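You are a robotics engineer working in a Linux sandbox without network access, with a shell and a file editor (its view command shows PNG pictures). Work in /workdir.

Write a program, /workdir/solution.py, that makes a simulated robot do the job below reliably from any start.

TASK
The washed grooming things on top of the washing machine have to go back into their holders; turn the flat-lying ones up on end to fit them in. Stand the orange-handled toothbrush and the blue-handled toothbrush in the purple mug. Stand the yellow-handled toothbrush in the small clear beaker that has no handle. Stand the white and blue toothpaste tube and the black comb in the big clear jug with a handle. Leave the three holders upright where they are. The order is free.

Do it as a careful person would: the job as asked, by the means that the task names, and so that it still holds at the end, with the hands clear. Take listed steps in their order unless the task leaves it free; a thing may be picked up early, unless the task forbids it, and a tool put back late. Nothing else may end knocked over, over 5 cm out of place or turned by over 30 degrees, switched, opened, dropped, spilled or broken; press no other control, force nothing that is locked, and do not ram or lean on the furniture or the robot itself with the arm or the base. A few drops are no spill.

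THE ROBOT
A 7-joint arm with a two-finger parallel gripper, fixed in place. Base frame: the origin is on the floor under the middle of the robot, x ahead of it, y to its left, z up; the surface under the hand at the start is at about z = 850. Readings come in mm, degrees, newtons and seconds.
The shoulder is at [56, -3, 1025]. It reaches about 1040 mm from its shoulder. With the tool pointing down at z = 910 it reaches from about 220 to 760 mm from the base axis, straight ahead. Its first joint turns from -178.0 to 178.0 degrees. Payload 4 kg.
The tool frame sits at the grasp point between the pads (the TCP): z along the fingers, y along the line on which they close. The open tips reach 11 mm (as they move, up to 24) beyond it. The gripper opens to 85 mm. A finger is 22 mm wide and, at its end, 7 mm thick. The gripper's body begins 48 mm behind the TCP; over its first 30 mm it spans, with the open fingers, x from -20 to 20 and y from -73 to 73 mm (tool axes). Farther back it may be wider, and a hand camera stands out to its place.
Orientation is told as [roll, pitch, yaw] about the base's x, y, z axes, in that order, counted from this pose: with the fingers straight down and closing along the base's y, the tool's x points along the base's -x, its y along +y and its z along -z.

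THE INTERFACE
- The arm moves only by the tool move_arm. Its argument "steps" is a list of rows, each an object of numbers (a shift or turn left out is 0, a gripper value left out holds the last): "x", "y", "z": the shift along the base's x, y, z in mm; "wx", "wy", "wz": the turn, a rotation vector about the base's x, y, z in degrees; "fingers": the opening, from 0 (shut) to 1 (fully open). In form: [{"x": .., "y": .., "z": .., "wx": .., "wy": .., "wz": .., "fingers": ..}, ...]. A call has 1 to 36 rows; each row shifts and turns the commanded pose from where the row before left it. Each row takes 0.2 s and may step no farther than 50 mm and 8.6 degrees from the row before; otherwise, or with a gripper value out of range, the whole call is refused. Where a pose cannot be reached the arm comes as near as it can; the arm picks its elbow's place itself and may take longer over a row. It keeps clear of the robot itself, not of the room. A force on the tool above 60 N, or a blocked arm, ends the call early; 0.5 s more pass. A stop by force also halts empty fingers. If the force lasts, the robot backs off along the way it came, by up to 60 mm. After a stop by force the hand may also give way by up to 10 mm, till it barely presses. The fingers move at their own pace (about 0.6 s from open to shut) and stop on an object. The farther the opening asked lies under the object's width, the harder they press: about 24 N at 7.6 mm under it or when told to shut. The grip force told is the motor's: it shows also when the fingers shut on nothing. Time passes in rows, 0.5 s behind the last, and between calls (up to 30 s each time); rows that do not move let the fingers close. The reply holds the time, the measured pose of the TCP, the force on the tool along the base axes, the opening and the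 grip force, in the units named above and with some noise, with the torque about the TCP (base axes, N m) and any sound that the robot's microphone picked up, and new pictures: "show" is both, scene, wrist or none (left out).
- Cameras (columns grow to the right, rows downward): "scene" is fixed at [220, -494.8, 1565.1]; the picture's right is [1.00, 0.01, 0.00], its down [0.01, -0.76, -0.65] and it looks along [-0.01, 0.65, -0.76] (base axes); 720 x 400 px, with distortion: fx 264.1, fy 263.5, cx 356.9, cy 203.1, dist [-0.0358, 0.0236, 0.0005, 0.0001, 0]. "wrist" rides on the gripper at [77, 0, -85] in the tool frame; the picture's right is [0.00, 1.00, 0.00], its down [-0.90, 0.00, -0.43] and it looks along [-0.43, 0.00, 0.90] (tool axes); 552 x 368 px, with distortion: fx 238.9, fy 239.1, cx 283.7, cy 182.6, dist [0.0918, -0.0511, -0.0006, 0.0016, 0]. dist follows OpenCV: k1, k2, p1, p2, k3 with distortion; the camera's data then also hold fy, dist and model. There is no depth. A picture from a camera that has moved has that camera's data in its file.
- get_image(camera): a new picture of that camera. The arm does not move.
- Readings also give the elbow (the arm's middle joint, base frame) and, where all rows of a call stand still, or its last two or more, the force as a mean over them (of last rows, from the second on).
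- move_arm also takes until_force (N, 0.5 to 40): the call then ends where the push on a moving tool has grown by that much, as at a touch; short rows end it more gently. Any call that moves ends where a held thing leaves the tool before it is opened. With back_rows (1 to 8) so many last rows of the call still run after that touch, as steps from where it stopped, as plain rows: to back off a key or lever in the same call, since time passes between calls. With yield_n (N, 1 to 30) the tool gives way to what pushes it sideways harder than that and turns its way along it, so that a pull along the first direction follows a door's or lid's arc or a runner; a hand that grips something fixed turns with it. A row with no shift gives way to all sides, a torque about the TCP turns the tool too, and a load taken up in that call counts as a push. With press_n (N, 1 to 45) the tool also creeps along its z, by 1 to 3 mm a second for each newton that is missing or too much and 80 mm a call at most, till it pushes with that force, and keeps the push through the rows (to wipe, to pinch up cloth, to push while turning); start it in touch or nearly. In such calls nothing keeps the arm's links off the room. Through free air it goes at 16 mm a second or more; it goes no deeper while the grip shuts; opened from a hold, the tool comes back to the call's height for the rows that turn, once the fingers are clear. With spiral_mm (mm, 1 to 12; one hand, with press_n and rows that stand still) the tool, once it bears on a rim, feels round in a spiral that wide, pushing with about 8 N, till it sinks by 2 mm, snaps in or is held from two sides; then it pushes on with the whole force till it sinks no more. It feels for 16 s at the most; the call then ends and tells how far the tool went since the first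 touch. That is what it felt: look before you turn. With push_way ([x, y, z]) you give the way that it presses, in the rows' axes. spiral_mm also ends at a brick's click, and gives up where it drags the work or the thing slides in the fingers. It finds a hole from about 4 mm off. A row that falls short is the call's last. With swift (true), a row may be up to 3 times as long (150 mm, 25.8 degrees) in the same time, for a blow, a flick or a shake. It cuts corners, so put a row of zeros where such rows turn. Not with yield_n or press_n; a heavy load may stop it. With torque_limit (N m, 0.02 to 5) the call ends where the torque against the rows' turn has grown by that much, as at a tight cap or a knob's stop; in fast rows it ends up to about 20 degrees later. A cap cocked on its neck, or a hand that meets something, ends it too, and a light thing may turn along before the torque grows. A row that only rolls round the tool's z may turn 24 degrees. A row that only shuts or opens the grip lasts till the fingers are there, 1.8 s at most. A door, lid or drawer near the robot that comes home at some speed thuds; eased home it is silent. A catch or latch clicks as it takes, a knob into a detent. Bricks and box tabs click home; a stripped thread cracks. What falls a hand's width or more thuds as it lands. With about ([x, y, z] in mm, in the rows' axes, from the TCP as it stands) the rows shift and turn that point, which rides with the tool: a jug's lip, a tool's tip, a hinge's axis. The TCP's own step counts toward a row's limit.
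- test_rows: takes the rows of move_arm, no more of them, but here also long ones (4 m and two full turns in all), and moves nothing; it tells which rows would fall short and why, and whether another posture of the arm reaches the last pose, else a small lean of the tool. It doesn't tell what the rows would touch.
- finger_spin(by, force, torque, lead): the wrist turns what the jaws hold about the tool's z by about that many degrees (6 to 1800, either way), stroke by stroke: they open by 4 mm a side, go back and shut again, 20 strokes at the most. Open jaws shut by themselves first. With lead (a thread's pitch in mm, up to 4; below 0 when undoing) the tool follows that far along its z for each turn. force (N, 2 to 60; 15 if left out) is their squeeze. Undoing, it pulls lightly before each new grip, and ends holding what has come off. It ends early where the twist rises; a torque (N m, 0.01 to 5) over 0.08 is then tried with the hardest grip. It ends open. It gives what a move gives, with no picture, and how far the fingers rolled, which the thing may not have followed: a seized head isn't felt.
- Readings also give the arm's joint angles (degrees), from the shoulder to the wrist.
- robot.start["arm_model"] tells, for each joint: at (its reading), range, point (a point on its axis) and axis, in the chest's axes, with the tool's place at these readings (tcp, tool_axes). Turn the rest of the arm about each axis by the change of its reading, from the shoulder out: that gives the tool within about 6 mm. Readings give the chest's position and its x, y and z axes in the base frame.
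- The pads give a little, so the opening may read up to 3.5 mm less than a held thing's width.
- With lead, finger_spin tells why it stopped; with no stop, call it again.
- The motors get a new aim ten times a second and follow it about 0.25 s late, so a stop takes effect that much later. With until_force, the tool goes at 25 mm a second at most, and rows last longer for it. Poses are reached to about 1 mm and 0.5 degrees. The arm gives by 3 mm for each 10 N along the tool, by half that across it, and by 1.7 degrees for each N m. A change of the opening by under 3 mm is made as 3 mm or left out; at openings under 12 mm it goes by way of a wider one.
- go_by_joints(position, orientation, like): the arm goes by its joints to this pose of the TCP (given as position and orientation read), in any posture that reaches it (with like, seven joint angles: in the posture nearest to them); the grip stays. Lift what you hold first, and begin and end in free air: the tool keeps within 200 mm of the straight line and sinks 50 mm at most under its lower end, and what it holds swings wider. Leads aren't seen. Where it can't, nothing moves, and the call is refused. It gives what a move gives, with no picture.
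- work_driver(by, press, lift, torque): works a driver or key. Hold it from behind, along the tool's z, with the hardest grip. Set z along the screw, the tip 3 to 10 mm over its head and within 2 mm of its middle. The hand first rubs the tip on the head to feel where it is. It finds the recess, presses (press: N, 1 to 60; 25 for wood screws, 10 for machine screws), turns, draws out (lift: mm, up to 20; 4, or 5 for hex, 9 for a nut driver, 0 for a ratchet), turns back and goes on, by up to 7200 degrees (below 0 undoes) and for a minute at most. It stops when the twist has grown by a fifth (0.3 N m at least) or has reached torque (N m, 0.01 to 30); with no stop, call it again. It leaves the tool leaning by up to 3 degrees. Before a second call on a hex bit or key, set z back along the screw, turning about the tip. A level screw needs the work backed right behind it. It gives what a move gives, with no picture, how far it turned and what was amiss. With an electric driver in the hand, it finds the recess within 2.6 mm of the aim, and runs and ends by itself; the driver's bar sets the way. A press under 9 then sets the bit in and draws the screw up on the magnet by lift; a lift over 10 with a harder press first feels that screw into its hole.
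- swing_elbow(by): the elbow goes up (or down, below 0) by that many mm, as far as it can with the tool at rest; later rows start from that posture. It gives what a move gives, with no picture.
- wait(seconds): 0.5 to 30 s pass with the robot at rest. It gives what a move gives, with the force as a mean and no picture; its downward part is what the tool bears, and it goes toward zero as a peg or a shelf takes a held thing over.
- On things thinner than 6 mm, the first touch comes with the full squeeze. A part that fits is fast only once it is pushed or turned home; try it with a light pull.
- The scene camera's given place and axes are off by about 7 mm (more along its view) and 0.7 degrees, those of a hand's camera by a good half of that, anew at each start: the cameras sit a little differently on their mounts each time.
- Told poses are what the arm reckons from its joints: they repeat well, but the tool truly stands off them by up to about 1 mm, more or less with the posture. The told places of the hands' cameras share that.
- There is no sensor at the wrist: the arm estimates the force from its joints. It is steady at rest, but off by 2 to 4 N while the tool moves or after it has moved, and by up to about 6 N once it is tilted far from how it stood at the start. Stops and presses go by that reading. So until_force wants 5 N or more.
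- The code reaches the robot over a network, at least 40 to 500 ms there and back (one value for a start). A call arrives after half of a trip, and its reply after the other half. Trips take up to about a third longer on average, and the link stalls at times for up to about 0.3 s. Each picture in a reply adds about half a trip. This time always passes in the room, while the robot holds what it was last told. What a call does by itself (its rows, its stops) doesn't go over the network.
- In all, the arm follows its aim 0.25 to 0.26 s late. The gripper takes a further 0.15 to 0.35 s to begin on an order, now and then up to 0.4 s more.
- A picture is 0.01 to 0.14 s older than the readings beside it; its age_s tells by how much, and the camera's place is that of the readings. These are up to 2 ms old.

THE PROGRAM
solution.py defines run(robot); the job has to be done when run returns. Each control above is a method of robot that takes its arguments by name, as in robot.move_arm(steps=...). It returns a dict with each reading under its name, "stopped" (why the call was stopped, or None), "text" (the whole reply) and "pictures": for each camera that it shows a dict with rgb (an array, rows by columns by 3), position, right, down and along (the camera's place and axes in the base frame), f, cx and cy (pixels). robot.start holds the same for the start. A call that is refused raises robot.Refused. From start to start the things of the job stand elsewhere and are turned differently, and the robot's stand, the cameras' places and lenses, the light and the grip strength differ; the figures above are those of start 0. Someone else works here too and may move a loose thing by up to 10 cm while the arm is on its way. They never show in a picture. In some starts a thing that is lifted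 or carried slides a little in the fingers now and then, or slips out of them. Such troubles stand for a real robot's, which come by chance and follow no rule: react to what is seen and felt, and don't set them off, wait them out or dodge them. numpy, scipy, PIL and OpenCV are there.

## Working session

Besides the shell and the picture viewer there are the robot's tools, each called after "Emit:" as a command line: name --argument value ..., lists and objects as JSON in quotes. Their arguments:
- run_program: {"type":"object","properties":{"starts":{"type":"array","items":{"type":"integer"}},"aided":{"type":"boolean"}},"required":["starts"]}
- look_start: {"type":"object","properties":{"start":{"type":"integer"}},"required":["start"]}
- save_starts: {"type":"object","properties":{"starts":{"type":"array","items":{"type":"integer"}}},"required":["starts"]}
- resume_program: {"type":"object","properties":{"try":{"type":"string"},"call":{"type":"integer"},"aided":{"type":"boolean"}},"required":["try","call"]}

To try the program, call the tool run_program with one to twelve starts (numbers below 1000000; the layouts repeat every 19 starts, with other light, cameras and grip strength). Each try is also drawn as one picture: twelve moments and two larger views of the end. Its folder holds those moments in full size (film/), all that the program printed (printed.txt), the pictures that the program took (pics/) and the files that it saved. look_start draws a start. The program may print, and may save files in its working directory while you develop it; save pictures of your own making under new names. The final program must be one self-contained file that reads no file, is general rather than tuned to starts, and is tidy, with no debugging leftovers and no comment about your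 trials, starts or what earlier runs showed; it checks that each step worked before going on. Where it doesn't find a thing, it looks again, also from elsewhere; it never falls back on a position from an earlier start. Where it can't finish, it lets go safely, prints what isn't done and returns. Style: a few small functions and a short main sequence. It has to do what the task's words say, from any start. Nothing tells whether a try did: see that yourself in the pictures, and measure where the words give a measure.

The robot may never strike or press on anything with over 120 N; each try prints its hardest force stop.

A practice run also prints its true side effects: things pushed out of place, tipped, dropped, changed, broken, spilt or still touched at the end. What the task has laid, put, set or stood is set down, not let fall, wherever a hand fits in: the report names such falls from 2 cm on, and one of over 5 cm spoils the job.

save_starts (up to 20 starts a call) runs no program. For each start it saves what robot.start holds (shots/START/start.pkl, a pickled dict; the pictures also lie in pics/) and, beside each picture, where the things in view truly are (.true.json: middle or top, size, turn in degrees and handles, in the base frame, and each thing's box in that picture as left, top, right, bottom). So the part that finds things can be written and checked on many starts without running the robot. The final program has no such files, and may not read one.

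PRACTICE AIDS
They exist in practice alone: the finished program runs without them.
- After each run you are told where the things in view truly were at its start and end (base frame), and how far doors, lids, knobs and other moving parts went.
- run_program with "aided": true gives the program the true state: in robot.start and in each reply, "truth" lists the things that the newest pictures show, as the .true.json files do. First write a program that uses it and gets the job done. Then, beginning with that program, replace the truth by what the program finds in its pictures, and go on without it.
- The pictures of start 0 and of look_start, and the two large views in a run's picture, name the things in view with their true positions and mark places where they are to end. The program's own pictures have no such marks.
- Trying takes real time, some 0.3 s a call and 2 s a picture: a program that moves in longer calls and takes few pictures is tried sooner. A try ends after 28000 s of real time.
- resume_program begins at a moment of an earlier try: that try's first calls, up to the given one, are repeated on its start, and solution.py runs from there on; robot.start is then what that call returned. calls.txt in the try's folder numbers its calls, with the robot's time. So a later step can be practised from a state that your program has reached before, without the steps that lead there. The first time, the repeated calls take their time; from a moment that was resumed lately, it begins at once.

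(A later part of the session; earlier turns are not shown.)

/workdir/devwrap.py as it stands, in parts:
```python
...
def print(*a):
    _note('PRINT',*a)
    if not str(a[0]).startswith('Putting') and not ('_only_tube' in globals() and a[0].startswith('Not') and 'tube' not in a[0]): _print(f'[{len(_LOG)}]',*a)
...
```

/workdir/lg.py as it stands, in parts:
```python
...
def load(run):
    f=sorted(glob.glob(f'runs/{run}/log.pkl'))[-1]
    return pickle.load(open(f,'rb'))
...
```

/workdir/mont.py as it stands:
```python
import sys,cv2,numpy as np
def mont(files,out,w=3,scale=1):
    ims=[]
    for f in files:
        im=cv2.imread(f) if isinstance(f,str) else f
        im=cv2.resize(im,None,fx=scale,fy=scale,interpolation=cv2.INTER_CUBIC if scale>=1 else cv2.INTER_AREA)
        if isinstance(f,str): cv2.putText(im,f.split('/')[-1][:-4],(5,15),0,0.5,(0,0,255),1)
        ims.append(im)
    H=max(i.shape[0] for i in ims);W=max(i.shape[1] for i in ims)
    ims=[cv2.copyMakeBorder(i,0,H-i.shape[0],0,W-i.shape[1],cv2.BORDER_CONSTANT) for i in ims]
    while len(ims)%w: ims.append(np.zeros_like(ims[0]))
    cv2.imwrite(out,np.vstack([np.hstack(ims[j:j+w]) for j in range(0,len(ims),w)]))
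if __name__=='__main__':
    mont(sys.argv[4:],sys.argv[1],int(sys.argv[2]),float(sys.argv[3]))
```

```bash
cd /workdir && sed -n 400,780p main.py
```

```text
        gaps += [length(points[..., None, :2] - self.clutter[:, :2]).min(-1, initial=500)]
        return np.exp(-np.array(gaps) / 70).sum(0)


# ---------------------------------------------------------------- finding

def pooled(readings):
    """The mean of (values, seen) pairs over the views; it falls where little is seen."""
    total = sum((values * seen).sum(-1) for values, seen in readings)
    count = sum(seen.sum(-1) for _, seen in readings)
    return total / (count + 0.25 * readings[0][1].shape[-1])


def likeness(marks, poses, views):
    """For each pose, how well the views show these marks there."""
    score = 0
    for mark in marks:
        points, readings = placed(poses, mark.points), []
        for view in views:
            pixels = view.project(points)
            seen = view.shows(pixels)
            if mark.normals is not None:
                rays = (view.eye - points) @ poses[..., :3, :3]
                square_on = ramp((rays * mark.normals).sum(-1) / length(rays), 0.05, 0.5)
                seen = seen * square_on / (square_on.mean(-1, keepdims=True) + 0.05)
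            readings.append((view.read(mark.layer, pixels), seen))
        score = score + mark.weight * pooled(readings)
    return score


def locate_top(views):
    """The pose of the washing machine's top, which is lighter than what lies around it, and how well it fits."""
    def side(angle, margin):
        across, along = np.roll(TOP_SIZE, angle // 90) / 2
        return grid([across + margin], np.linspace(-0.92, 0.92, 14) * along, [0]) @ turn("z", angle).T

    marks = [Mark("light", weight, side(angle, -15 * weight)) for angle in range(0, 360, 90) for weight in (1, -1)]
    azimuth, radius, skew = grid(np.arange(-100, 101, 2), np.arange(450, 801, 20), np.arange(-20, 21, 4)).T
    seeds = np.c_[radius[:, None] * toward(azimuth)[:, :2], azimuth + skew]
    params, fit = best_fit(lambda p: likeness(marks, flat_poses(p), views), seeds, [8, 8, 2])
    return flat_poses(params[None])[0], fit


def line_reading(view, points, tangents, bright=False):
    """Along a curve in space: how clearly the view shows an edge, or a bright line, on it."""
    pixels = view.project(points)
    along = view.project(points + tangents) - pixels
    along *= 2.2 / (length(along)[..., None] + 1e-6)
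    left, right = (view.read("grey", pixels + along[..., ::-1] * side) for side in ([1, -1], [-1, 1]))
    step = np.abs(left - right)
    if bright:
        value = (view.read("grey", pixels) - (left + right) / 2) / (0.012 + 0.3 * step)
    else:
        value = (step - np.abs(view.read("grey", pixels + along) - view.read("grey", pixels - along))) / (0.04 + 0.7 * step)
    return np.tanh(value), view.shows(pixels)


def holder_likeness(holder, places, views):
    """For each place on the top, how well the views show the holder's rim, sides, foot and colour there."""
    rims, outlines, tints = [], [], []
    around, share, places = np.arange(0, 360, 10.0), np.linspace(0.1, 0.9, 7)[:, None], places[:, None]
    for view in views:
        rim = places + holder.rim * toward(around) + holder.height * UP
        rims.append(line_reading(view, rim, toward(around + 90), bright=not holder.purple))
        front = bearing(view.eye - places)
        radius_at_eye = holder.base + (holder.rim - holder.base) * (view.eye[2] - TOP) / holder.height
        spread = np.degrees(np.arccos(np.clip(radius_at_eye / length((view.eye - places)[..., :2]), 0, 1)))
        arc = front + spread * np.linspace(-0.9, 0.9, 7)
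        points, tangents = [places + holder.base * toward(arc)], [toward(arc + 90)]
        for side in (toward(front + spread), toward(front - spread)):
            wall = side * (holder.rim - holder.base) + holder.height * UP
            points.append(places + holder.base * side + wall * share)
            tangents.append(np.repeat(wall / 50, len(share), 1))
        value, seen = line_reading(view, np.hstack(points), np.hstack(tangents))
        outlines.append((value, seen * (spread > 30)))
        inside = view.project(places + 0.8 * holder.base * toward(around[::4]) + 0.6 * holder.height * UP)
        tints.append((view.read("purple", inside), view.shows(inside)))
    return 0.7 * pooled(rims) + 0.5 * pooled(outlines) + (0.6 if holder.purple else -1) * pooled(tints)


def locate_holder(holder, views, places):
    """The holder's likeliest pose at these places, and how well it fits."""
    xy, fit = best_fit(lambda p: holder_likeness(holder, on_top(p), views), places, [2.5, 2.5])
    return shift([*xy, TOP]), fit


def locate_handle(holder, views):
    """The holder's pose, turned to where the views show both edges of its handle."""
    poses = frame(turn("z", np.arange(0, 360, 4.0)), place(holder.pose))
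    points, readings = placed(poses, holder.handle), []
    tangents = np.gradient(points, axis=1) / 10
    for view in views:
        across = np.cross(tangents, points - view.eye)
        readings += [line_reading(view, points + side * across / length(across)[..., None], tangents) for side in (-5, 5)]
    return poses[pooled(readings).argmax()]


def resting_poses(thing, p):
    """Poses with the thing's foot on the top, from rows of x and y of its middle, yaw, lean and roll."""
    axes, height = turn("ZYZ", *p[:, 2:].T), thing.girth * np.sin(np.radians(p[:, 3]))
    return frame(axes, on_top(p[:, :2] - thing.middle * axes[:, :2, 2]) + np.outer(height, UP))


def locate_loose(thing, views, places, leans, trust=0.0):
    """The thing's likeliest pose at these places on the top, and how well it fits. The first place gains the trust."""
    def score(p):
        return likeness(thing.marks, resting_poses(thing, p), views) - trust * ramp(length(p[:, :2] - places[0]), 2, 12)

    def fit(lean):
        middle = (placed(resting_poses(thing, np.array([[0, 0, 0, lean, 0]])), [thing.middle * UP]) - TOP * UP)[0]
        blob = [Mark(thing.marks[0].layer, 1, middle + grid([-3, 0, 3], [-3, 0, 3], [0])),
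                Mark(thing.marks[0].layer, -1.5, middle + 45 * toward(np.arange(0, 360, 30)))]
        promise = likeness(blob, shift(on_top(places)), views) + 10 * trust * (length(places - places[0]) < 12)
        propped = np.abs(np.subtract(thing.rests, lean)).min() > 1
        turns = grid(range(0, 360, 15), [lean], range(0, 180, 30) if propped else [0])
        seeds = np.vstack([np.c_[np.tile(spot, (len(turns), 1)), turns] for spot in places[np.argsort(-promise)[:600]]])
        return best_fit(score, seeds, [4, 4, 6, 5 * propped, 12 * propped], keep=10 if propped else 30)

    params, value = max(map(fit, leans), key=lambda found: found[1])
    return resting_poses(thing, params[None])[0], value


def locate_propped(thing, views, places):
    """The thing's likeliest pose when it leans on something, and how well that fits the worst view."""
    pose, _ = locate_loose(thing, views, places, range(16, 80, 15))
    return pose, min(likeness(thing.marks, pose, [view]) for view in views)


def locate_stowed(thing, views):
    """The thing's likeliest pose in its holder, and how well it fits. Only its upper part shows there."""
    holder, marks = thing.holder, [mark.above(70) for mark in thing.marks if mark.points[:, 2].max() > 70]

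    def poses(p):
        foot, axis = np.c_[p[:, :2], np.full(len(p), FLOOR)], np.c_[p[:, 2:4] - p[:, :2], np.full(len(p), holder.height - FLOOR)]
        lean = np.degrees(np.arccos(axis[:, 2] / length(axis)))
        return shift(place(holder.pose)) @ frame(turn("ZYZ", bearing(axis), lean, p[:, 4] - bearing(axis)), foot)

    def score(p):
        outside = ramp(length(p[:, :2]) - holder.base, -4, 20) + ramp(length(p[:, 2:4]) - holder.rim, -4, 20)
        return likeness(marks, poses(p), views) - outside

    seeds = np.array([[*foot, *crossing, roll] for foot in disc(holder.base - 4, 11)
                      for crossing in disc(holder.rim - 4, 7) for roll in range(0, 180, 30)])
    params, value = best_fit(score, seeds, [6, 6, 4, 4, 15])
    return poses(params[None])[0], value


def locate_held(thing, held, view):
    """The thing's pose in the tool frame, after any slide or swing between the pads, and how well it fits.

    These are hard to tell apart, so a change counts only where it fits clearly better, all the more one against gravity.
    """
    def poses(p):
        return frame(turn("y", p[:, 1]), PINCH) @ frame(turn("z", p[:, 2]), -PINCH) @ held @ shift(np.outer(-p[:, 0], UP))

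    def score(p):
        doubt = 0.06 * ramp(-p[:, 1], 0, 4) + 0.3 * ramp(p[:, 1], 0, 6) + 0.3 * ramp(-p[:, 0], 3, 9) + abs(p) @ [0.002, 0.001, 0.01]
        return likeness(thing.marks, view.tool @ poses(p), [view]) - doubt

    params, fit = best_fit(score, grid(np.arange(-9, 46, 3), np.arange(-75, 10, 3), [-4, -2, 0, 2, 4]), [2, 2, 1])
    return poses(params[None])[0], fit


def locate_clutter(scene, views):
    """A body for the places that are dark in every view although no holder or thing is known to be there."""
    places = on_top(around(scene.top, 400, 10)) + 20 * UP
    places = places[(abs(placed(np.linalg.inv(scene.top), places)[:, :2]) < TOP_SIZE / 2 - 30).all(1)]
    pixels = [view.project(places) for view in views]
    light = np.array([np.where(view.shows(at), view.read("light", at), -1) for view, at in zip(views, pixels)])
    places = places[(light.max(0) < 0.05) & ((light >= 0).sum(0) > 1)]
    for item in scene.found():
        x, y, z, radius = moved(item.body, item.pose).T
        places = places[(np.hypot(places[:, :1] - x, places[:, 1:2] - y) > radius + 12 + (z - TOP) / 3).all(1)]
    return balls(places + 5 * UP, 15)


def locate(item, views, places):
    return locate_holder(item, views, places) if isinstance(item, Holder) else locate_loose(item, views, places, item.rests)


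# ---------------------------------------------------------------- planning

def clearance(body, poses, obstacles):
    """The body's least gap to the obstacles, at each pose and on the way straight up from it."""
    x, y, z = np.moveaxis(placed(poses, body[:, :3]), -1, 0).astype(np.float32)
    gaps = np.full(x.shape, 60, np.float32)
    for ox, oy, oz, radius in obstacles.tolist():
        if x.min() - 60 < ox < x.max() + 60 and y.min() - 60 < oy < y.max() + 60:
            gaps = np.minimum(gaps, np.sqrt((x - ox) ** 2 + (y - oy) ** 2 + np.maximum(z - oz, 0) ** 2) - radius)
    return (gaps - body[:, 3]).min(-1)


def aloft(poses, body, ceiling, obstacles=()):
    """The poses, raised as far as it takes to have the body above the ceiling and above a cone over each obstacle."""
    x, y, z = np.moveaxis(placed(poses, body[:, :3]), -1, 0)
    for ox, oy, oz, radius in obstacles:
        ceiling = np.maximum(ceiling, oz + radius + 25 - 2 * np.maximum(np.hypot(x - ox, y - oy) - radius - 30, 0))
    return raised(poses, np.maximum((ceiling + body[:, 3] - z).max(-1), 0))


def wrist(poses):
    """From the shoulder to the wrist."""
    return place(poses) - HAND * poses[..., :3, 2] - SHOULDER


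def within_reach(poses):
    """The poses, shifted level to where the arm is long enough for them and its elbow need not lean back."""
    arm = wrist(poses)
    out, height = length(arm[..., :2]), arm[..., 2]
    least = np.sqrt(np.maximum((FOREARM + 45) ** 2 - (height - UPPER_ARM) ** 2, 0))
    most = np.sqrt(np.maximum((UPPER_ARM + FOREARM - 12) ** 2 - height ** 2, 0))
    return shift((np.clip(out, least, most) - out)[..., None] * toward(bearing(arm))) @ poses


def strain(poses):
    """A cost that rises steeply toward the ends of the arm's reach and of its wrist joints."""
    span = length(wrist(poses))
    forearm = np.arccos(np.clip((FOREARM ** 2 + span ** 2 - UPPER_ARM ** 2) / (2 * FOREARM * span), -1, 1))
    bend = np.degrees(np.arccos((wrist(poses) * poses[..., :3, 2]).sum(-1) / span) - forearm)
    elbow_room, outward = length(wrist(poses) - UPPER_ARM * UP) - FOREARM, abs(twist(poses) - 180)
    margins = [(UPPER_ARM + FOREARM - 15 - span) / 10, (span - 300) / 20, (elbow_room - 35) / 15,
               (114 - bend) / 3, (170 - outward) / 6]
    return np.exp(-np.array(margins)).sum(0) - 0.002 * outward


def crowding(gap):
    return 3 * np.exp(-gap / 7)


def pinch(thing, pose, along, yaw, tilt, play, cost, makeshift=False):
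    """The grip across a lying or leaning thing, with the fingertips reaching just under it or down to the top."""
    pose = frame(turn("ZY", bearing(pose[:3, 2]), lean_of(pose)), place(pose))
    spot = np.maximum(placed(pose, [16, 0, along])[0], [-np.inf, -np.inf, TOP + 1])
    hand = frame(facing(bearing(pose[:3, 2]) + yaw, tilt), spot) @ shift([11 * np.sign(tilt), 0, -tip_reach(thing.width)])
    return Grip(hand, np.linalg.inv(hand) @ pose, thing.width + play, cost, makeshift)


def grips_slanting(thing, pose):
    """Grips that slant back over the upper end of a lying or leaning thing, so that it can be turned up on end."""
    for pose in [pose] + [pose @ frame(turn("x", 180), 160 * UP)] * thing.reversible:
        for less, farther in grid(range(0, thing.grip_tilt, 10), [0, 7]):
            tilt = thing.grip_tilt - less + min(lean_of(pose) - 90, 0)
            yield pinch(thing, pose, thing.grip_at + farther, 0, tilt, 22, 0.03 * (less + farther))


def grips_makeshift(thing, pose):
    """Grips anywhere on a lying or leaning thing. The best are near its middle and slant back over its upper end."""
    for along, yaw, tilt, play in grid([12, 35, 60, 75, 90, 105], [0, 180], range(-15, 61, 15), [10, 22]):
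        angle = lean_of(pose) + (tilt if yaw else -tilt)
        if angle > (65 if yaw else 45):
            cost = 2 + 0.01 * abs(along - 80) + 0.01 * angle + (yaw > 0 or angle > 70 or along < angle + 10) + (play < 20)
            yield pinch(thing, pose, along, yaw, tilt, play, cost, makeshift=True)


def grips_standing(thing, pose):
    """Grips near the top of the standing tube, by its edges or else by its faces, which taper."""
    for quarter, skew, tilt in grid(range(4), range(-20, 21, 5), [-45, -55, -65]):
        turned = pose @ frame(turn("z", 90 * quarter + skew))
        hand = frame(facing(bearing(turned[:3, 0]), tilt), place(pose) + thing.grip_at * UP) @ shift([0, 0, -12])
        held = np.linalg.inv(hand) @ turned @ frame(turn("z", -90 * quarter))
        by_edges = quarter % 2 == 0
        yield Grip(hand, held, 78 if by_edges else 60, (0 if by_edges else 3) + (skew / 15) ** 2 + 0.02 * abs(tilt + 45))


def grips(thing, pose):
    """All ways to take the thing. A lying tube is too thin at its upper end, and has to be stood on its cap first."""
    if lean_of(pose) < 5:
        return list(grips_standing(thing, pose))
    return list(grips_makeshift(thing, pose)) + ([] if 0 in thing.rests else list(grips_slanting(thing, pose)))


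def trouble(scene, thing, hands, opening):
    """A cost for bringing the open hand down to these poses at the thing. It is huge where it would hit anything tall."""
    obstacles, body = scene.obstacles(but=thing), hand_body(opening)
    tall = obstacles[:, 2] > TOP + 30
    low_gap, tall_gap = clearance(body, hands, obstacles[~tall]), clearance(body, hands, obstacles[tall])
    cost = strain(hands) + strain(raised(hands, scene.ceiling() - TOP))
    return cost + crowding(np.minimum(low_gap, tall_gap)) + 100 * (tall_gap < 1)


def plan_grip(scene, thing, near):
    """The least troublesome grip. One near the given hand pose is favoured, and one that has not been tried yet."""
    def cost(grip):
        repeats = sum(np.exp(-length(place(grip.hand) - spot) / 15) for spot in thing.grasps)
        nearness = 0.3 * close(grip.hand, near, 200, 6) + 0.5 * close(grip.hand, near, 8, 6)
        return grip.cost + trouble(scene, thing, grip.hand, grip.opening) + repeats - nearness

    best = min(grips(thing, thing.pose), key=cost)
    if cost(best) > 30:
        raise Setback("there is no room for the hand at it")
    return best


def setting_poses(thing, held, p):
    """Hand poses that set the held thing's foot on its holder's floor, by foot offset, yaw and lean."""
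    slant = np.degrees(np.arctan2(-held[0, 2], -held[2, 2]))
    foot = place(thing.holder.pose) + np.c_[p[:, :2], FLOOR + 1 + thing.body[0, 3] * np.abs(np.sin(np.radians(p[:, 3])))]
    return frame(facing(p[:, 2], p[:, 3] - slant), foot) @ shift(-place(held))


def plan_setting(scene, thing, held, opening, now):
    """The hand pose in the holder that leaves the most room for the hand and the thing, with little turning from now."""
    holder, obstacles, ceiling = thing.holder, scene.obstacles(but=thing), scene.ceiling()
    load, hand = moved(thing.body, held), hand_body(opening)
    hand = np.vstack([hand, hand[-8:] - [0, 0, 35, 0]])
    more_to_come = any(other.holder is holder and not other.stowed for other in scene.things if other is not thing)
    room = holder.base - thing.body[0, 3] - 8

    def score(p):
        poses = setting_poses(thing, held, p)
        cost = strain(poses) + strain(aloft(poses, load, ceiling)) + ((p[:, 3] - thing.lean) / 20) ** 2
        cost += crowding(clearance(hand, poses, obstacles)) + crowding(2 * clearance(load, poses, obstacles))
        cost += more_to_come * 0.05 * length(p[:, :2] - room * toward(p[:, 2])[:, :2]) + 0.002 * abs(twist(poses) - twist(now))
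        return -cost - 10 * ramp(length(p[:, :2]), room, room + 20)

    seeds = np.array([[*foot, yaw, thing.lean] for foot in disc(room, 6) for yaw in range(0, 360, 12)])
    return setting_poses(thing, held, best_fit(score, seeds, [3, 3, 5, 4], keep=3)[0][None])[0]


def plan_aside(scene, thing, grip):
    """The pose on the top, well away from edges and holders, in which to leave the held thing for a better grip."""
    def best(lean):
        spots = [[*xy, yaw, lean, 0] for xy in around(scene.top, 225, 25) for yaw in range(0, 360, 20)]
        poses = resting_poses(thing, np.array(spots))
        again = min(grips(thing, poses[0]), key=lambda option: option.cost)
        hands, next_hands = poses @ np.linalg.inv(grip.held), poses @ np.linalg.inv(again.held)
        cost = again.cost + trouble(scene, thing, hands, grip.opening) + 2 * trouble(scene, thing, next_hands, again.opening)
        cost += crowding(clearance(thing.body + [0, 0, 0, 10], poses, scene.obstacles()))
        cost += crowding(placed(hands, [CAMERA])[:, 0, 2] - TOP - 35) + 0.002 * abs(twist(hands) - twist(grip.hand))
        cost += 2 * scene.hazard(placed(poses, [[0, 0, 0], [0, 0, 160]])).mean(1)
        return poses[cost.argmin()], cost.min()

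    return min(map(best, thing.rests), key=lambda option: option[1])[0]


def sighting(pose, angle, tilt, side):
    """Hand poses from which the camera sees a place on the top closely, to one side of the fingers and their load."""
    target, sight = place(pose) + 70 * UP, CAMERA + [-70, 0, 300] + np.multiply.outer(side, [0, 100, 0])
    return frame(facing(bearing(target) + angle, tilt), target) @ shift(-sight)


def viewpoint(pose, angle, now):
    """A sighting from above. The hand is turned by the angle from facing outward, to the side that it is on now."""
    side, tilts = 1 if twist(now) < 180 else -1, np.arange(-25, 6, 5)
    poses = sighting(pose, -side * angle, tilts, side)
    return poses[np.argmin(length(place(within_reach(poses)) - place(poses)) + tilts)]


def plan_halt(scene, thing, held, now, goal):
    """The low sighting of the holder at which to halt between two hand poses, for the shortest and least hazardous way."""
    def duration(a, b):
        change = stance(a) - stance(b)
        return np.maximum(length(change[:, :3]) / 28, length(change[:, 3:]) / 5.5)

    poses = sighting(thing.holder.pose, *grid(range(-150, 151, 10), [-35, -45, -55], [-1, 1]).T)
    lifted = aloft(poses, np.vstack([hand_body(thing.width), moved(thing.body, held)]), TOP + 50, scene.obstacles())
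    way = np.linspace(place(now @ held), place(poses @ held), 8)
    cost = duration(now, poses) * scene.hazard(way).mean(0) + 10 * scene.hazard(way[-1]) + duration(poses, goal)
    return lifted[np.argmin(cost + 10 * strain(lifted) + place(lifted)[:, 2] / 10 - place(poses)[:, 2] / 20)]


# ---------------------------------------------------------------- the arm

def straight(start, end, mm, degrees):
    """Hand poses from one pose to another, in steps of at most this size."""
    a, b = stance(start), stance(end)
    count = int(max(length((b - a)[:3]) / mm, length((b - a)[3:]) / degrees)) + 1
    steps = np.linspace(a, b, count + 1)[1:]
    return frame(facing(steps[:, 3], steps[:, 4]), steps[:, :3])


class Arm:
    def __init__(self, robot):
        self.robot, self.reply, self.mount = robot, robot.start, np.zeros(4)
        self.asked = OPEN                   # the opening that the fingers drive to
        self.thing = None                   # what is in the hand
        self.grip = self.held = None        # how it was taken, and its pose in the tool frame as last seen

    @property
    def pose(self):
        return tool_pose(self.reply)
```

```bash
cd /workdir && sed -n 780,1140p main.py
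```

```text
        return tool_pose(self.reply)

    @property
    def opening(self):
        return self.reply["width"]

    @property
    def holds(self):
        return self.opening > self.asked + 1.3

    def call(self, control, **arguments):
        try:
            self.reply = getattr(self.robot, control)(**arguments)
        except self.robot.Refused as refusal:
            raise Setback(f"a move was refused: {refusal}") from refusal
        if self.thing and not self.holds:
            self.thing = None
            raise Setback("it slipped out of the fingers")

    def follow(self, poses, **options):
        """Pass through the poses, one in each row. False if something stopped the arm."""
        for part in np.array_split(poses, (len(poses) - 1) // 36 + 1):
            before = np.concatenate([[self.pose], part[:-1]])
            turns = Rotation.from_matrix((part @ np.linalg.inv(before))[:, :3, :3]).as_rotvec(degrees=True)
            rows = np.hstack([place(part) - place(before), turns]).tolist()
            self.call("move_arm", steps=[dict(zip(("x", "y", "z", "wx", "wy", "wz"), row)) for row in rows], **options)
            if self.reply["stopped"] or not close(self.pose, part[-1], 8, 2):
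                self.call("wait", seconds=0.5)
                return False
        return True

    def move(self, goal, mm=25):
        if not self.follow(straight(self.pose, goal, mm, 6)):
            raise Setback("the arm did not get where it should")

    def feel(self, goal, mm):
        """Go gently toward the goal. False if the hand or its load met something on the way."""
        return self.follow(straight(self.pose, goal, mm, 2), until_force=6)

    def travel(self, goal, ceiling, obstacles=(), roughly=False):
        """Rise above the ceiling and go to over the goal, passing over any obstacles. The hand is level during a long turn."""
        body = hand_body(self.opening)
        if self.thing:
            body = np.vstack([body, moved(self.thing.body, self.held)])
        stops = [aloft(pose, body, ceiling) for pose in (self.pose, goal)]
        a, b = map(stance, stops)
        if abs(a[3] - b[3]) > 120:
            stops[1:1] = [frame(facing(bearing(a + b) + end[3] - bearing(end), 0), (a + b)[:3] / 2) for end in (a, b)]
        path = np.concatenate([straight(*leg, 28, 5.5) for leg in zip(stops, stops[1:])])
        for _ in range(2):
            path = aloft(within_reach(path), body, ceiling, obstacles)
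        rise = within_reach(straight(self.pose, aloft(self.pose, body, ceiling, obstacles), 28, 5.5))
        path = np.concatenate([[self.pose], rise, path])
        if not self.follow(np.concatenate([straight(*step, 45, 6) for step in zip(path, path[1:])])) and not roughly:
            raise Setback("the arm did not get where it should")

    def straighten(self, azimuth):
        """Take up a plain posture, with the elbow up and the hand high above the top."""
        self.call("go_by_joints", position=(430 * toward(azimuth) + (TOP + 350) * UP).tolist(),
                  orientation=[0, 0, azimuth - 40], like=[azimuth, 10, 0, 70, 0, 100, 140])

    def open(self, opening):
        self.asked = min(opening, OPEN)
        self.call("move_arm", steps=[{"fingers": self.asked / OPEN}])

    def close_on(self, thing):
        """Shut the fingers. On a soft thing they close in steps, only till they hold it firmly or can press no harder."""
        for opening in range(thing.width + 3, 0, -3) if thing.soft else [0]:
            self.open(opening)
            if self.reply["finger_force"] > 18 or self.opening > opening + 7:
                return

    def look(self):
        self.call("move_arm", steps=[{"z": 0.0}], show="wrist")
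        return View(self.reply, self.mount)

    def look_from(self, poses, ceiling):
        views = []
        for pose in poses:
            self.travel(pose, ceiling, roughly=True)
            views.append(self.look())
        return views


# ---------------------------------------------------------------- looking

def sweep(arm, scene, stations=((30, 420, 0), (2, 430, 0), (-26, 440, 0), (-20, 540, -12), (5, 540, -12), (28, 540, -12))):
    """Pictures from high above the top, at stations given by bearing from its middle, distance from the base and tilt.

    The places and the hand's yaw change from one survey to the next.
    """
    aside, angle = [(0, 20), (-7, 45), (7, 70)][scene.surveys % 3]
    azimuths, radii, tilts = (np.array(stations) + [bearing(place(scene.top)) + aside, 0, 0]).T
    poses = frame(facing(azimuths - angle, tilts), radii[:, None] * toward(azimuths) + (TOP + 340) * UP)
    return arm.look_from(poses, scene.ceiling())


def middle_of(item, pose):
    """The pose, shifted to the place on the top under the part by which the item is found."""
    return pose if isinstance(item, Holder) else shift(on_top(placed(pose, [item.middle * UP]))[0])


def find_top(arm, scene):
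    """Calibrate the hand camera and find the top, looking again from over its likeliest place until it shows well."""
    views = []
    for _ in range(3):
        views += sweep(arm, scene, [(-25, 480, -10), (0, 480, -10), (25, 480, -10)])
        arm.mount = calibrate(views)
        for view in views:
            view.set_mount(arm.mount)
        scene.top, fit = locate_top(views)
        if fit > 1.3:
            return


def inspect(arm, scene, item, spot):
    """Whether two close pictures from different sides show the holder or the loose thing at about this spot."""
    item.views = arm.look_from([viewpoint(spot, angle, arm.pose) for angle in (25, 90)], scene.ceiling())
    places = scene.free_places(item, spot, 30)
    pose, fit = locate(item, item.views, places)
    if isinstance(item, Thing) and fit < PLAIN:
        pose, fit = max((pose, fit), locate_propped(item, item.views, places), key=lambda found: found[1])
    item.pose = pose if fit > item.least_fit else None
    return item.pose is not None


def search(arm, scene, item, views):
    """Try the likeliest places in the views, with a close look unless a thing shows plainly, until the item is found."""
    item.pose, places = None, scene.free_places(item, scene.top, length(TOP_SIZE) / 2)
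    for _ in range(4):
        guess, fit = locate(item, views, places)
        if isinstance(item, Thing) and fit > PLAIN:
            item.pose = guess
        if item.pose is not None or inspect(arm, scene, item, middle_of(item, guess)):
            return True
        places = places[length(places - place(middle_of(item, guess))[:2]) > 50]
    return False


def find_holder(arm, scene, holder, views):
    if search(arm, scene, holder, views) and holder.handle is not None:
        holder.pose = locate_handle(holder, views + holder.views)


def seen_in_holder(thing):
    """Whether the last close pictures of its holder show the thing standing in it."""
    pose, fit = (None, 0) if thing.holder.pose is None else locate_stowed(thing, thing.holder.views)
    thing.stowed = fit > thing.faint_fit
    thing.pose = pose if thing.stowed else None
    return thing.stowed


def survey(arm, scene):
    """Find the holders, and each thing in its holder or on the top."""
    views = sweep(arm, scene)
    scene.surveys += 1
    for item in scene.found():
        item.pose = None
    for holder in scene.holders:
        find_holder(arm, scene, holder, views)
    for thing in sorted(scene.things, key=lambda thing: -thing.least_fit):
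        if not (thing.stowed and seen_in_holder(thing)) and not search(arm, scene, thing, views):
            seen_in_holder(thing)
    scene.clutter = locate_clutter(scene, views)


def still_there(holder, view):
    return holder_likeness(holder, on_top(around(holder.pose, 4, 2)), [view]).max() > holder.least_fit


def revisit(arm, scene, holder):
    """Look closely at a holder, searching for it if it has been moved, and at what has been put in it."""
    before = holder.pose
    if inspect(arm, scene, holder, before) and length(place(holder.pose) - place(before)) < 10:
        holder.pose = frame(before[:3, :3], place(holder.pose))
    else:
        find_holder(arm, scene, holder, sweep(arm, scene))
    if holder.pose is None:
        raise Setback(f"the {holder.name} is not to be seen")
    for thing in scene.things:
        if thing.holder is holder and thing.stowed:
            seen_in_holder(thing)


def follow_up(scene, thing, view):
    """Find a loose thing again near its last place."""
    places = scene.free_places(thing, middle_of(thing, thing.pose), 120)
    pose, fit = locate_loose(thing, [view], places, [lean_of(thing.pose)], trust=0.15)
    if fit < 0.7 * thing.least_fit:
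        raise Setback("it is no longer where it was")
    thing.pose = pose


def check_load(arm, view):
    """See how the thing sits in the hand now."""
    held, fit = locate_held(arm.thing, arm.grip.held, view)
    if fit < arm.thing.faint_fit:
        raise Setback("it sits badly in the fingers")
    arm.held = held


# ---------------------------------------------------------------- the job

def come_over(arm, scene, thing):
    """Bring the open hand just over the thing, checking on the way that it is still there. Gives the grip."""
    grip = plan_grip(scene, thing, arm.pose)
    for _ in range(4):
        arm.travel(grip.hand, scene.ceiling())
        arm.open(grip.opening)
        for height in [50] if stance(grip.hand)[4] < -30 else [130, 50]:
            arm.move(raised(grip.hand, height))
            follow_up(scene, thing, arm.look())
            before, grip = grip, plan_grip(scene, thing, grip.hand)
            if not close(before.hand, grip.hand, 12, 12) or before.opening != grip.opening:
                break
        else:
            return grip
    raise Setback("it does not stay in one place")


def pick(arm, scene, thing):
    """Close the fingers on the thing. For a lying one, the fingertips first feel for the top."""
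    grip = come_over(arm, scene, thing)
    lies = lean_of(thing.pose) > 85
    thing.grasps += (place(grip.hand),)
    arm.move(raised(grip.hand, 45))
    if not arm.feel(raised(grip.hand, 14 if lies else 0), 4):
        raise Setback("the fingers met something")
    if lies:
        overhangs = arm.feel(raised(grip.hand, -10), 2)
        if place(arm.pose)[2] - place(grip.hand)[2] > 6:
            raise Setback("the fingers met something")
        arm.move(grip.hand if overhangs else raised(arm.pose, 0.8 + tip_reach(thing.width) - tip_reach(arm.opening)))
    arm.close_on(thing)
    if not arm.holds or not 3 < arm.opening < thing.width + 6:
        let_go(arm)
        raise Setback("the fingers missed it")
    arm.thing, arm.grip, arm.held, thing.pose = thing, grip, grip.held, None


def lift(arm):
    arm.move(raised(arm.pose, 40), 10)
    check_load(arm, arm.look())
    if not close(arm.held, arm.grip.held, 40, 20):
        raise Setback("it slid in the fingers")


def carry(arm, scene, goal):
    """Take the load to over the goal, no higher than need be, so that little harm is done if it slips."""
    arm.travel(goal, scene.low_ceiling(arm.thing), scene.obstacles())


def set_aside(arm, scene, thing):
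    """Draw the held thing out by its foot from whatever it touches, and set it down in a free place."""
    pose = plan_aside(scene, thing, arm.grip)
    goal, back = pose @ np.linalg.inv(arm.held), -30 * toward(bearing((arm.pose @ arm.held)[:3, 2]))
    arm.feel(shift(back * (lean_of(arm.pose @ arm.held) < 85) + 15 * UP) @ arm.pose, 5)
    carry(arm, scene, goal)
    arm.feel(raised(goal, -4), 4)
    thing.pose, thing.grasps = pose, ()
    let_go(arm)


def let_go(arm):
    arm.thing = None
    arm.open(arm.opening + SPREAD)
    arm.move(arm.pose @ shift(-35 * UP), 12)


def line_up(arm, scene, thing):
    """Bring the load to beside its holder and check that neither has shifted. Gives the hand pose to set it in."""
    def goal():
        return plan_setting(scene, thing, arm.held, arm.opening + SPREAD, arm.pose)

    carry(arm, scene, plan_halt(scene, thing, arm.held, arm.pose, goal()))
    view = arm.look()
    if not still_there(thing.holder, view):
        revisit(arm, scene, thing.holder)
        view = arm.look()
    check_load(arm, view)
    return goal()


def stand(arm, scene, thing):
    """Lower the held thing on to its holder's floor and let it go there."""
    for _ in range(3):
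        goal = line_up(arm, scene, thing)
        carry(arm, scene, goal)
        if arm.feel(raised(goal, thing.holder.height + 8), 5):
            arm.feel(goal, 5)
        if place(arm.pose)[2] - place(goal)[2] < 30:
            thing.pose, thing.stowed = arm.pose @ arm.held, True
            let_go(arm)
            return
        revisit(arm, scene, thing.holder)
        check_load(arm, arm.look())
    raise Setback("it does not go in")


def make_ready(arm, scene):
    """Set anything held back down where it was taken, and bring the open hand clear."""
    if arm.thing:
        if not close(arm.pose, arm.grip.hand, 50, 5):
            carry(arm, scene, arm.grip.hand)
        arm.feel(arm.grip.hand, 4)
        let_go(arm)
    arm.travel(arm.pose, scene.ceiling() + 60, roughly=True)
    arm.open(OPEN)
    arm.straighten(float(bearing(place(scene.top))))


def take_up(arm, scene, thing):
    """Get the thing into the hand with a grip that will do for its holder, setting it down in between if need be."""
    for _ in range(4):
        pick(arm, scene, thing)
        if not arm.grip.makeshift:
            return lift(arm)
        set_aside(arm, scene, thing)
    raise Setback("no good grip can be had on it")


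def put_away(arm, scene, thing):
    take_up(arm, scene, thing)
    stand(arm, scene, thing)
    make_ready(arm, scene)
    revisit(arm, scene, thing.holder)
    if not thing.stowed:
        raise Setback(f"it is not to be seen in the {thing.holder.name}")


def work(arm, scene):
    """See how things stand and put away what is left. True if there was nothing more to try."""
    make_ready(arm, scene)
    if not scene.found():
        find_top(arm, scene)
    survey(arm, scene)
    left = [thing for thing in scene.things if not thing.stowed and thing.tries < 8]
    for thing in sorted(left, key=lambda thing: thing.tries // 3):
        thing.tries += 1
        if thing.pose is not None and thing.holder.pose is not None and not thing.stowed:
            print(f"Putting the {thing.name} in the {thing.holder.name}.")
            put_away(arm, scene, thing)
    return not left


def run(robot):
    arm = Arm(robot)
    scene = Scene(arm.pose)
    for _ in range(20):
        try:
            if work(arm, scene):
                break
        except Setback as setback:
            print(f"Setback: {setback}.")
    with suppress(Setback):
        make_ready(arm, scene)
    for thing in scene.things:
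        if not thing.stowed:
            print(f"Not done: the {thing.name} is not standing in the {thing.holder.name}.")
```

```bash
cd /workdir && cat devwrap.py mk.sh dev_drop.py dev_only.py ed.py t19.py t21.py rs.py
```

```text
# ---- development logging
import pickle as _pk, time as _t, traceback as _tb
np.set_printoptions(suppress=True, precision=1, linewidth=200)
_LOG=[]; _T0=_t.time()
def _note(*a):
    with open('dbg.txt','a') as f: _print(f'[{len(_LOG)} {_t.time()-_T0:.0f}s]',*a,file=f)
def _fmt(x):
    if isinstance(x,np.ndarray) and x.shape==(4,4):
        return f'<{x[:3,3].round(1)} z-az {bearing(x[:3,2]):.0f} lean {np.degrees(np.arccos(np.clip(x[2,2],-1,1))):.0f} x-az {bearing(x[:3,0]):.0f}>'
    if isinstance(x,Grip): return f'hand {stance(x.hand)} held {place(x.held)} open {x.opening}'
    if isinstance(x,(tuple,list)): return ' '.join(map(_fmt,x))
    if isinstance(x,(float,np.floating)): return f'{x:.2f}'
    return str(x)
_EST=[]
def _wrap(name):
    f=globals()[name]
    def g(*a,**k):
        t=_t.time(); r=f(*a,**k)
        who=[x.name for x in a if isinstance(x,(Thing,Holder))]
        _note(name,*who,_fmt(r),f'({_t.time()-t:.1f}s)'); _EST.append((len(_LOG),name,who,(r.hand,r.held,r.opening) if isinstance(r,Grip) else r)); return r
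    globals()[name]=g
for _n in ('calibrate','locate_top','locate_holder','locate_handle','locate_loose','locate_stowed','locate_held','plan_grip','plan_setting','plan_aside','plan_halt'):
    if _n in globals(): _wrap(_n)
_st=still_there
def still_there(holder,view):
    _note('still',holder.name,'%.2f'%holder_likeness(holder, on_top(around(holder.pose, 4, 2)), [view]).max()); return _st(holder,view)
class _Proxy:
    def __init__(s,r): s._r=r; s.start=r.start; s.Refused=r.Refused
    def __getattr__(s,n):
        def g(**k):
            r=getattr(s._r,n)(**k); _LOG.append((n,k,dict(r)))
            if 'position' in r and not r.get('pictures'):
                _note('  ',n,len(k.get('steps',[])),'t',r['time_s'],stance(tool_pose(r)),'j',np.round(r['joint angles']).astype(int).tolist(),'F',r['ft_force'],'w',r['width'],'f',r['finger_force'],r['stopped'] or '',r.get('sound') or '')
            return r
        return g
_run=run
_print=print
def print(*a):
    _note('PRINT',*a)
    if not str(a[0]).startswith('Putting') and not ('_only_tube' in globals() and a[0].startswith('Not') and 'tube' not in a[0]): _print(f'[{len(_LOG)}]',*a)
def run(robot):
    try: _run(_Proxy(robot))
    except Exception: _note(_tb.format_exc()); print(_tb.format_exc()[-600:])
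    finally: _pk.dump((robot.start,_LOG,_EST),open('log.pkl','wb'))
cat main.py devwrap.py > solution.py && python3 -c "import solution"


# ---- practice only: let go in mid-carry, to rehearse the recovery
_left = {'toothpaste tube': 2}
_rng = None
_call = Arm.call
_nth = {}
def _drop_call(self, control, **k):
    global _rng
    if _rng is None: _rng = np.random.default_rng()
    n = len(k.get('steps', []))
    if self.thing and not self.grip.makeshift and _left.get(self.thing.name, 0) and n >= 7 and 'until_force' not in k:
        first = id(self.grip) not in _nth; _nth[id(self.grip)] = self.grip
        if not first or _rng.random() < 0.8:
            _left[self.thing.name] -= 1
            at = int(_rng.integers(0, n - 2))
            rows = [dict(r) for r in k['steps'][:at + 4]]
            rows[at]['fingers'] = min((self.opening + 14) / OPEN, 1)
            self.reply = self.robot.move_arm(steps=rows)
            self.reply = self.robot.wait(seconds=2)
            return _call(self, 'move_arm', steps=[{'fingers': 0.0}])
    return _call(self, control, **k)
Arm.call = _drop_call
_init = Scene.__init__
def _only_tube(self, top):
    _init(self, top)
    for t in self.things[1:]: t.tries = 99
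Scene.__init__ = _only_tube


_init = Scene.__init__
def _only_tube(self, top):
    _init(self, top)
    for t in self.things[1:]: t.tries = 99
Scene.__init__ = _only_tube
import re
class Ed:
    def __init__(s,f): s.t=open(f).read()
    def rep(s,a,b,n=1):
        assert s.t.count(a)==n,(s.t.count(a),a)
        s.t=s.t.replace(a,b)
    def fn(s,name,new):
        m=re.search(r'^def '+name+r'\(.*?(?=^\n\n(?:def |class |@|# -))',s.t,re.S|re.M); assert m,name
        s.t=s.t[:m.start()]+new.strip('\n')+'\n'+s.t[m.end():] if new else s.t[:m.start()]+s.t[m.end()+2:]
    def save(s,f='main.py'): open(f,'w').write(s.t)
from t12 import *
import sys
from mont import mont
def draw(v,th,pose,im,col):
    for m in th.marks:
        if m.weight>0:
            pts=placed(pose,m.points)
            if m.normals is not None: pts=pts[(((v.eye-pts)@pose[:3,:3])*m.normals).sum(-1)>0]
            for p in v.project(pts): cv2.circle(im,tuple((p*2).round().astype(int).tolist()),2,col,-1)
if __name__=='__main__':
  ims=[]
  for arg in sys.argv[1:]:
    run,i=arg.split(':'); i=int(i)
    v,log,est=views(run,[i]); v=v[0]; th=Scene(np.eye(4)).things[0]
    g=[r for j,n,w,r in est if n=='plan_grip' and j<=i][-1]; h,fit=locate_held(th,g[1],v)
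    im=cv2.resize(v.camera['rgb'][:,:,::-1],None,fx=2,fy=2); draw(v,th,v.tool@g[1],im,(0,200,0)); draw(v,th,v.tool@h,im,(0,0,255))
    print(arg,'planned',round(float(likeness(th.marks,v.tool@g[1],[v])),2),'est',place(h),round(fit,2))
    ims.append(im[200:,300:850])
  mont(ims,'v/m.png',2,1.0)
from t19 import *
import glob
th=Scene(np.eye(4)).things[0]
for run in ['026_start28','026_start23','026_start24','026_start4','026_start6','026_start11','022_start16','022_start20','022_start13','023_start24','023_start29','023_start17']:
    st,log,est=lg.load(run)
    for i in [j for j,n,w,r in est if n=='locate_held' and 'tube' in w[0]][:2]:
        v=views(run,[i])[0][0]; T=[t for t in log[i-1][2]['truth'] if 'paste' in t['name']]
        if not T or T[0]['tilt']>3: continue
        T=T[0]; P=frame(turn('z',T['yaw']+90.),np.array(T['centre'])-79*UP)
        g=[r for j,n,w,r in est if n=='plan_grip' and j<=i][-1]
        Q=v.tool@g[1]; 
        p=grid(np.arange(0.8,1.06,0.025),np.arange(-3,3.1,0.5),[-10,-5,0,5,10])
        S=np.tile(np.eye(4),(len(p),1,1)); S[:,1,1]=p[:,0]
        sc=likeness(th.marks[2:],P@shift(np.outer(p[:,1],[0,1,0]))@frame(turn('z',p[:,2]))@S,[v])
        print(run,i,'tilt %.0f w %.1f'%(stance(v.tool)[4],v.opening),'true-plan',(place(P)-place(Q))@Q[:3,:3],'%.0f'%((bearing(P[:3,0])-bearing(Q[:3,0])+90)%180-90),'scale,dy,roll',p[sc.argmax()].round(3).tolist(),'%.2f'%sc.max(),'unscaled %.2f'%sc[abs(p[:,0]-1)<.01].max())
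"""rebuild the scene of a run at a call"""
from main import *
import lg,sys
np.set_printoptions(suppress=True,precision=1,linewidth=200)
def scene_at(run,i):
    st,log,est=lg.load(run); sc=Scene([r[0] for j,n,w,r in est if n=='locate_top'][-1]); I={x.name:x for x in sc.holders+sc.things}
    for j,n,w,r in est:
        if j>i: break
        if n=='locate_holder' and r[1]>I[w[0]].least_fit: I[w[0]].pose=r[0]
        if n=='locate_handle': I[w[0]].pose=r
        if n=='locate_loose' and r[1]>I[w[0]].least_fit: I[w[0]].pose=r[0]
    return sc
def table(sc,th,n=8):
    ob=sc.obstacles(but=th); low,tall=ob[ob[:,2]<=TOP+30],ob[ob[:,2]>TOP+30]; rows=[]
    for g in grips(th,th.pose):
        lifted=aloft(g.hand,moved(th.body,g.held),sc.ceiling()); a,b=(float(clearance(hand_body(g.opening),g.hand,p)) for p in (low,tall))
        rows.append((g.cost+strain(g.hand)+strain(lifted)+crowding(min(a,b)),g.cost,strain(g.hand),strain(lifted),a,b,*stance(g.hand)[3:],twist(g.hand),(np.linalg.inv(g.held))[2,3]))
    print('total cost strain lifted low tall yaw tilt twist along'); print(np.array(sorted(rows))[:n])
def plot(sc,f='v/m.png'):
    im=np.full((640,640,3),255,np.uint8); inv=np.linalg.inv(sc.top)
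    px=lambda p:(int(320-p[1]),int(320-p[0]))
    cv2.rectangle(im,px(TOP_SIZE/2),px(-TOP_SIZE/2),(0,0,0))
    for it in sc.found():
        for b in moved(it.body,inv@it.pose): cv2.circle(im,px(b),int(b[3]),(200,0,0) if isinstance(it,Holder) else (0,0,200))
    return im
if __name__=='__main__':
    sc=scene_at('023_start28',277); th=sc.things[0]; th.pose=resting_poses(th,np.array([[*(np.array([376.3,294.1])+35*toward(100.)[:2]),100,95,0]]))[0]; table(sc,th); a=plot(sc)
    sc=scene_at('023_start26',79); th=sc.things[0]; table(sc,th); b=plot(sc)
    cv2.imwrite('v/m.png',np.hstack([a,b]))
```

```bash
cd /workdir && cp main.py main_v6.py && cat t12.py lg.py && for s in 28 23 24 4 6 11; do echo "== $s"; python3 - <<EOF
import lg
st,log,est=lg.load('026_start$s')
out=[]
asked=85
for i,(n,k,r) in enumerate(log):
    for row in k.get('steps',[]):
        if 'fingers' in row: asked=row['fingers']*85
    if asked<50 : out.append('%d:%.0f/%.1f/%.0f'%(i+1,asked,r['width'],r['finger_force']))
print(' '.join(out))
EOF
done
```

```text
from main import *
import lg,time
np.set_printoptions(suppress=True,precision=1,linewidth=200)
def views(run,idx):
    st,log,est=lg.load(run); mount=[e[3] for e in est if e[1]=='calibrate'][-1]
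    return [View(log[i-1][2],mount) for i in idx],log,est
def show(t,r): print(t.name,placed(r[0],[79*UP])[0],'az %.0f lean %.0f fit %.2f'%(bearing(r[0][:3,2]),lean_of(r[0]),r[1]))
if __name__=='__main__':
    sc=Scene(np.eye(4)); tb=sc.things[0]
    v,log,est=views('015_start17',[48]); t=time.time()
    show(tb,locate_loose(tb,v,np.vstack([[381,549.4],around(shift([381,549.4,0]),120,5)]),[0],0.15)); print(time.time()-t)
    v,log,est=views('015_start20',[1]*0)
    for i,n,w,r in est:
        if n=='locate_loose' and 'tube' in w[0] and 50<i<100:
            print(i,placed(r[0],[35*UP])[0],round(r[1],2))
            pics=[j for j in range(i-3,i+1) if log[j-1][2].get('pictures')]
            if log[pics[-1]-1][2]['position'][2]<1170:
                v=views('015_start20',pics)[0]; t=time.time()
                show(tb,locate_loose(tb,v,around(middle_of(tb,r[0]),30,5),range(16,80,15))); print(time.time()-t)
import pickle,glob,sys,numpy as np,cv2
from mont import mont
def load(run):
    f=sorted(glob.glob(f'runs/{run}/log.pkl'))[-1]
    return pickle.load(open(f,'rb'))
def pic(log,i):
    im=log[i-1][2]['pictures']['wrist']['rgb'][:,:,::-1].copy(); cv2.putText(im,str(i),(5,20),0,.7,(0,0,255),2); return im
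if __name__=='__main__':
    st,log,est=load(sys.argv[1])
    idx=[int(a) for a in sys.argv[4:]] or [i+1 for i,l in enumerate(log) if l[2].get('pictures')]
    mont([pic(log,i) for i in idx],'v/m.png',int(sys.argv[2]),float(sys.argv[3]))
== 28
45:45/45.5/1 46:42/40.8/0 47:39/42.5/11 48:36/40.8/17 49:33/40.0/28 50:33/40.0/25 51:33/40.0/25 52:33/39.5/24 53:33/39.5/25 54:33/39.5/25 55:33/39.5/25 56:33/39.5/24
== 23
41:45/45.6/1 42:42/43.6/5 43:39/42.4/11 44:36/41.2/15 45:33/40.8/21 46:33/40.8/21 47:33/40.8/21 48:33/40.8/21 49:33/40.8/21 50:33/40.8/20 51:33/40.8/21 52:33/40.8/21
== 24
46:45/45.2/0 47:42/38.9/25 83:45/45.2/0 84:42/42.9/5 85:39/40.3/6 86:36/39.9/19 87:36/39.9/19 88:36/39.9/20 89:36/39.9/19 125:45/45.2/0 126:42/42.2/4 127:39/40.9/9 128:36/39.6/16 129:33/38.3/29 130:33/38.3/29 131:33/38.3/29 132:33/38.3/28 168:45/45.2/1 169:42/42.2/5 170:39/41.2/10 171:36/39.6/19 172:36/39.6/20 173:36/39.6/19 174:36/39.6/19 211:45/45.2/0 212:42/42.2/0 213:39/39.3/0 214:36/36.3/0 215:33/33.3/0 216:30/30.4/0 217:27/27.1/0 218:24/24.4/0 219:21/21.1/0 220:18/18.5/0 221:15/15.2/1 222:12/13.2/8 223:9/12.9/22 224:9/12.9/22 225:9/12.9/22 226:9/12.9/22 227:9/12.9/22 228:9/12.9/22 229:9/12.9/22 230:9/12.9/22 231:29/28.7/0 232:29/28.7/0 233:29/28.7/0
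== 4
41:45/45.5/1 42:42/43.7/6 43:39/42.1/12 44:36/41.1/19 45:36/41.1/19 46:36/41.1/19 47:36/41.1/19 48:36/41.1/20 49:36/41.1/19 50:36/41.1/19 51:36/41.1/19
== 6
54:45/46.1/2 55:42/44.2/6 56:39/42.9/10 57:36/41.9/16 58:33/41.3/22 59:33/41.3/22 60:33/41.3/23 61:33/41.3/22 62:33/41.3/22 63:33/41.3/23 64:33/41.3/22 65:33/41.3/22
== 11
41:45/45.5/1 42:42/43.6/6 43:39/42.5/10 44:36/41.2/19 45:36/41.2/19 46:36/41.2/18 47:36/41.2/18 48:36/41.2/19 49:36/41.2/18 50:36/41.2/19 51:36/41.2/19
```

```bash
cd /workdir && timeout 500 python3 t21.py
```

```text
026_start28 51 tilt -45 w 40.0 true-plan [-2.5 -1.  -1.6] -4 scale,dy,roll [0.875, -3.0, 10.0] 0.40 unscaled 0.29
026_start23 47 tilt -45 w 40.8 true-plan [ 1.3  1.5 -0.8] -7 scale,dy,roll [0.925, 3.0, 0.0] 0.37 unscaled 0.33
026_start24 88 tilt -65 w 39.9 true-plan [-2.3  0.2  0.8] -11 scale,dy,roll [0.925, -2.0, 10.0] 0.41 unscaled 0.33
026_start24 131 tilt -65 w 38.3 true-plan [-4.2  0.3  0.6] -16 scale,dy,roll [0.9, -1.0, 10.0] 0.42 unscaled 0.33
026_start4 46 tilt -45 w 41.1 true-plan [ 0.4 -0.3 -0.2] -4 scale,dy,roll [0.9, -2.5, 10.0] 0.46 unscaled 0.36
026_start6 60 tilt -45 w 41.3 true-plan [-2.8  0.8  0.5] 0 scale,dy,roll [0.9, -1.5, 0.0] 0.37 unscaled 0.30
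026_start11 46 tilt -45 w 41.2 true-plan [-0.3 -1.1  0.1] 4 scale,dy,roll [0.925, -3.0, -5.0] 0.34 unscaled 0.31
022_start16 47 tilt -45 w 40.0 true-plan [ 1.5 -1.3  0.2] -2 scale,dy,roll [0.875, 2.0, 0.0] 0.47 unscaled 0.34
022_start20 48 tilt -55 w 39.9 true-plan [ 5.7  0.5 -0.4] 7 scale,dy,roll [0.925, 1.0, -10.0] 0.44 unscaled 0.37
022_start20 50 tilt -55 w 39.9 true-plan [ 5.9  0.9 -0.8] 6 scale,dy,roll [0.925, 0.5, -5.0] 0.41 unscaled 0.36
022_start13 42 tilt -55 w 40.0 true-plan [-3.4 -0.6 -0.4] -6 scale,dy,roll [0.875, -1.0, 10.0] 0.45 unscaled 0.36
022_start13 44 tilt -55 w 40.0 true-plan [-2.2 -0.2 -0.1] -7 scale,dy,roll [0.9, 0.0, 0.0] 0.41 unscaled 0.33
023_start24 48 tilt -65 w 35.6 true-plan [-4.4 -0.2 -1.2] -10 scale,dy,roll [0.825, -1.0, 10.0] 0.41 unscaled 0.29
023_start24 91 tilt -65 w 35.3 true-plan [-2.  -0.2 -1.8] -13 scale,dy,roll [0.8, -2.0, 10.0] 0.42 unscaled 0.25
023_start29 43 tilt -45 w 40.8 true-plan [-0.9 -0.7 -0.9] 9 scale,dy,roll [0.925, -1.5, 5.0] 0.48 unscaled 0.42
023_start29 87 tilt -45 w 40.8 true-plan [-2.1  0.5 -0.4] 12 scale,dy,roll [0.9, -0.5, 0.0] 0.48 unscaled 0.42
023_start17 53 tilt -55 w 39.6 true-plan [ 3.7  0.9 -0.6] 6 scale,dy,roll [0.9, 3.0, 5.0] 0.35 unscaled 0.29
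023_start17 97 tilt -45 w 39.6 true-plan [ 0.3 -1.4 -0.3] -8 scale,dy,roll [0.875, 3.0, 5.0] 0.33 unscaled 0.28
```

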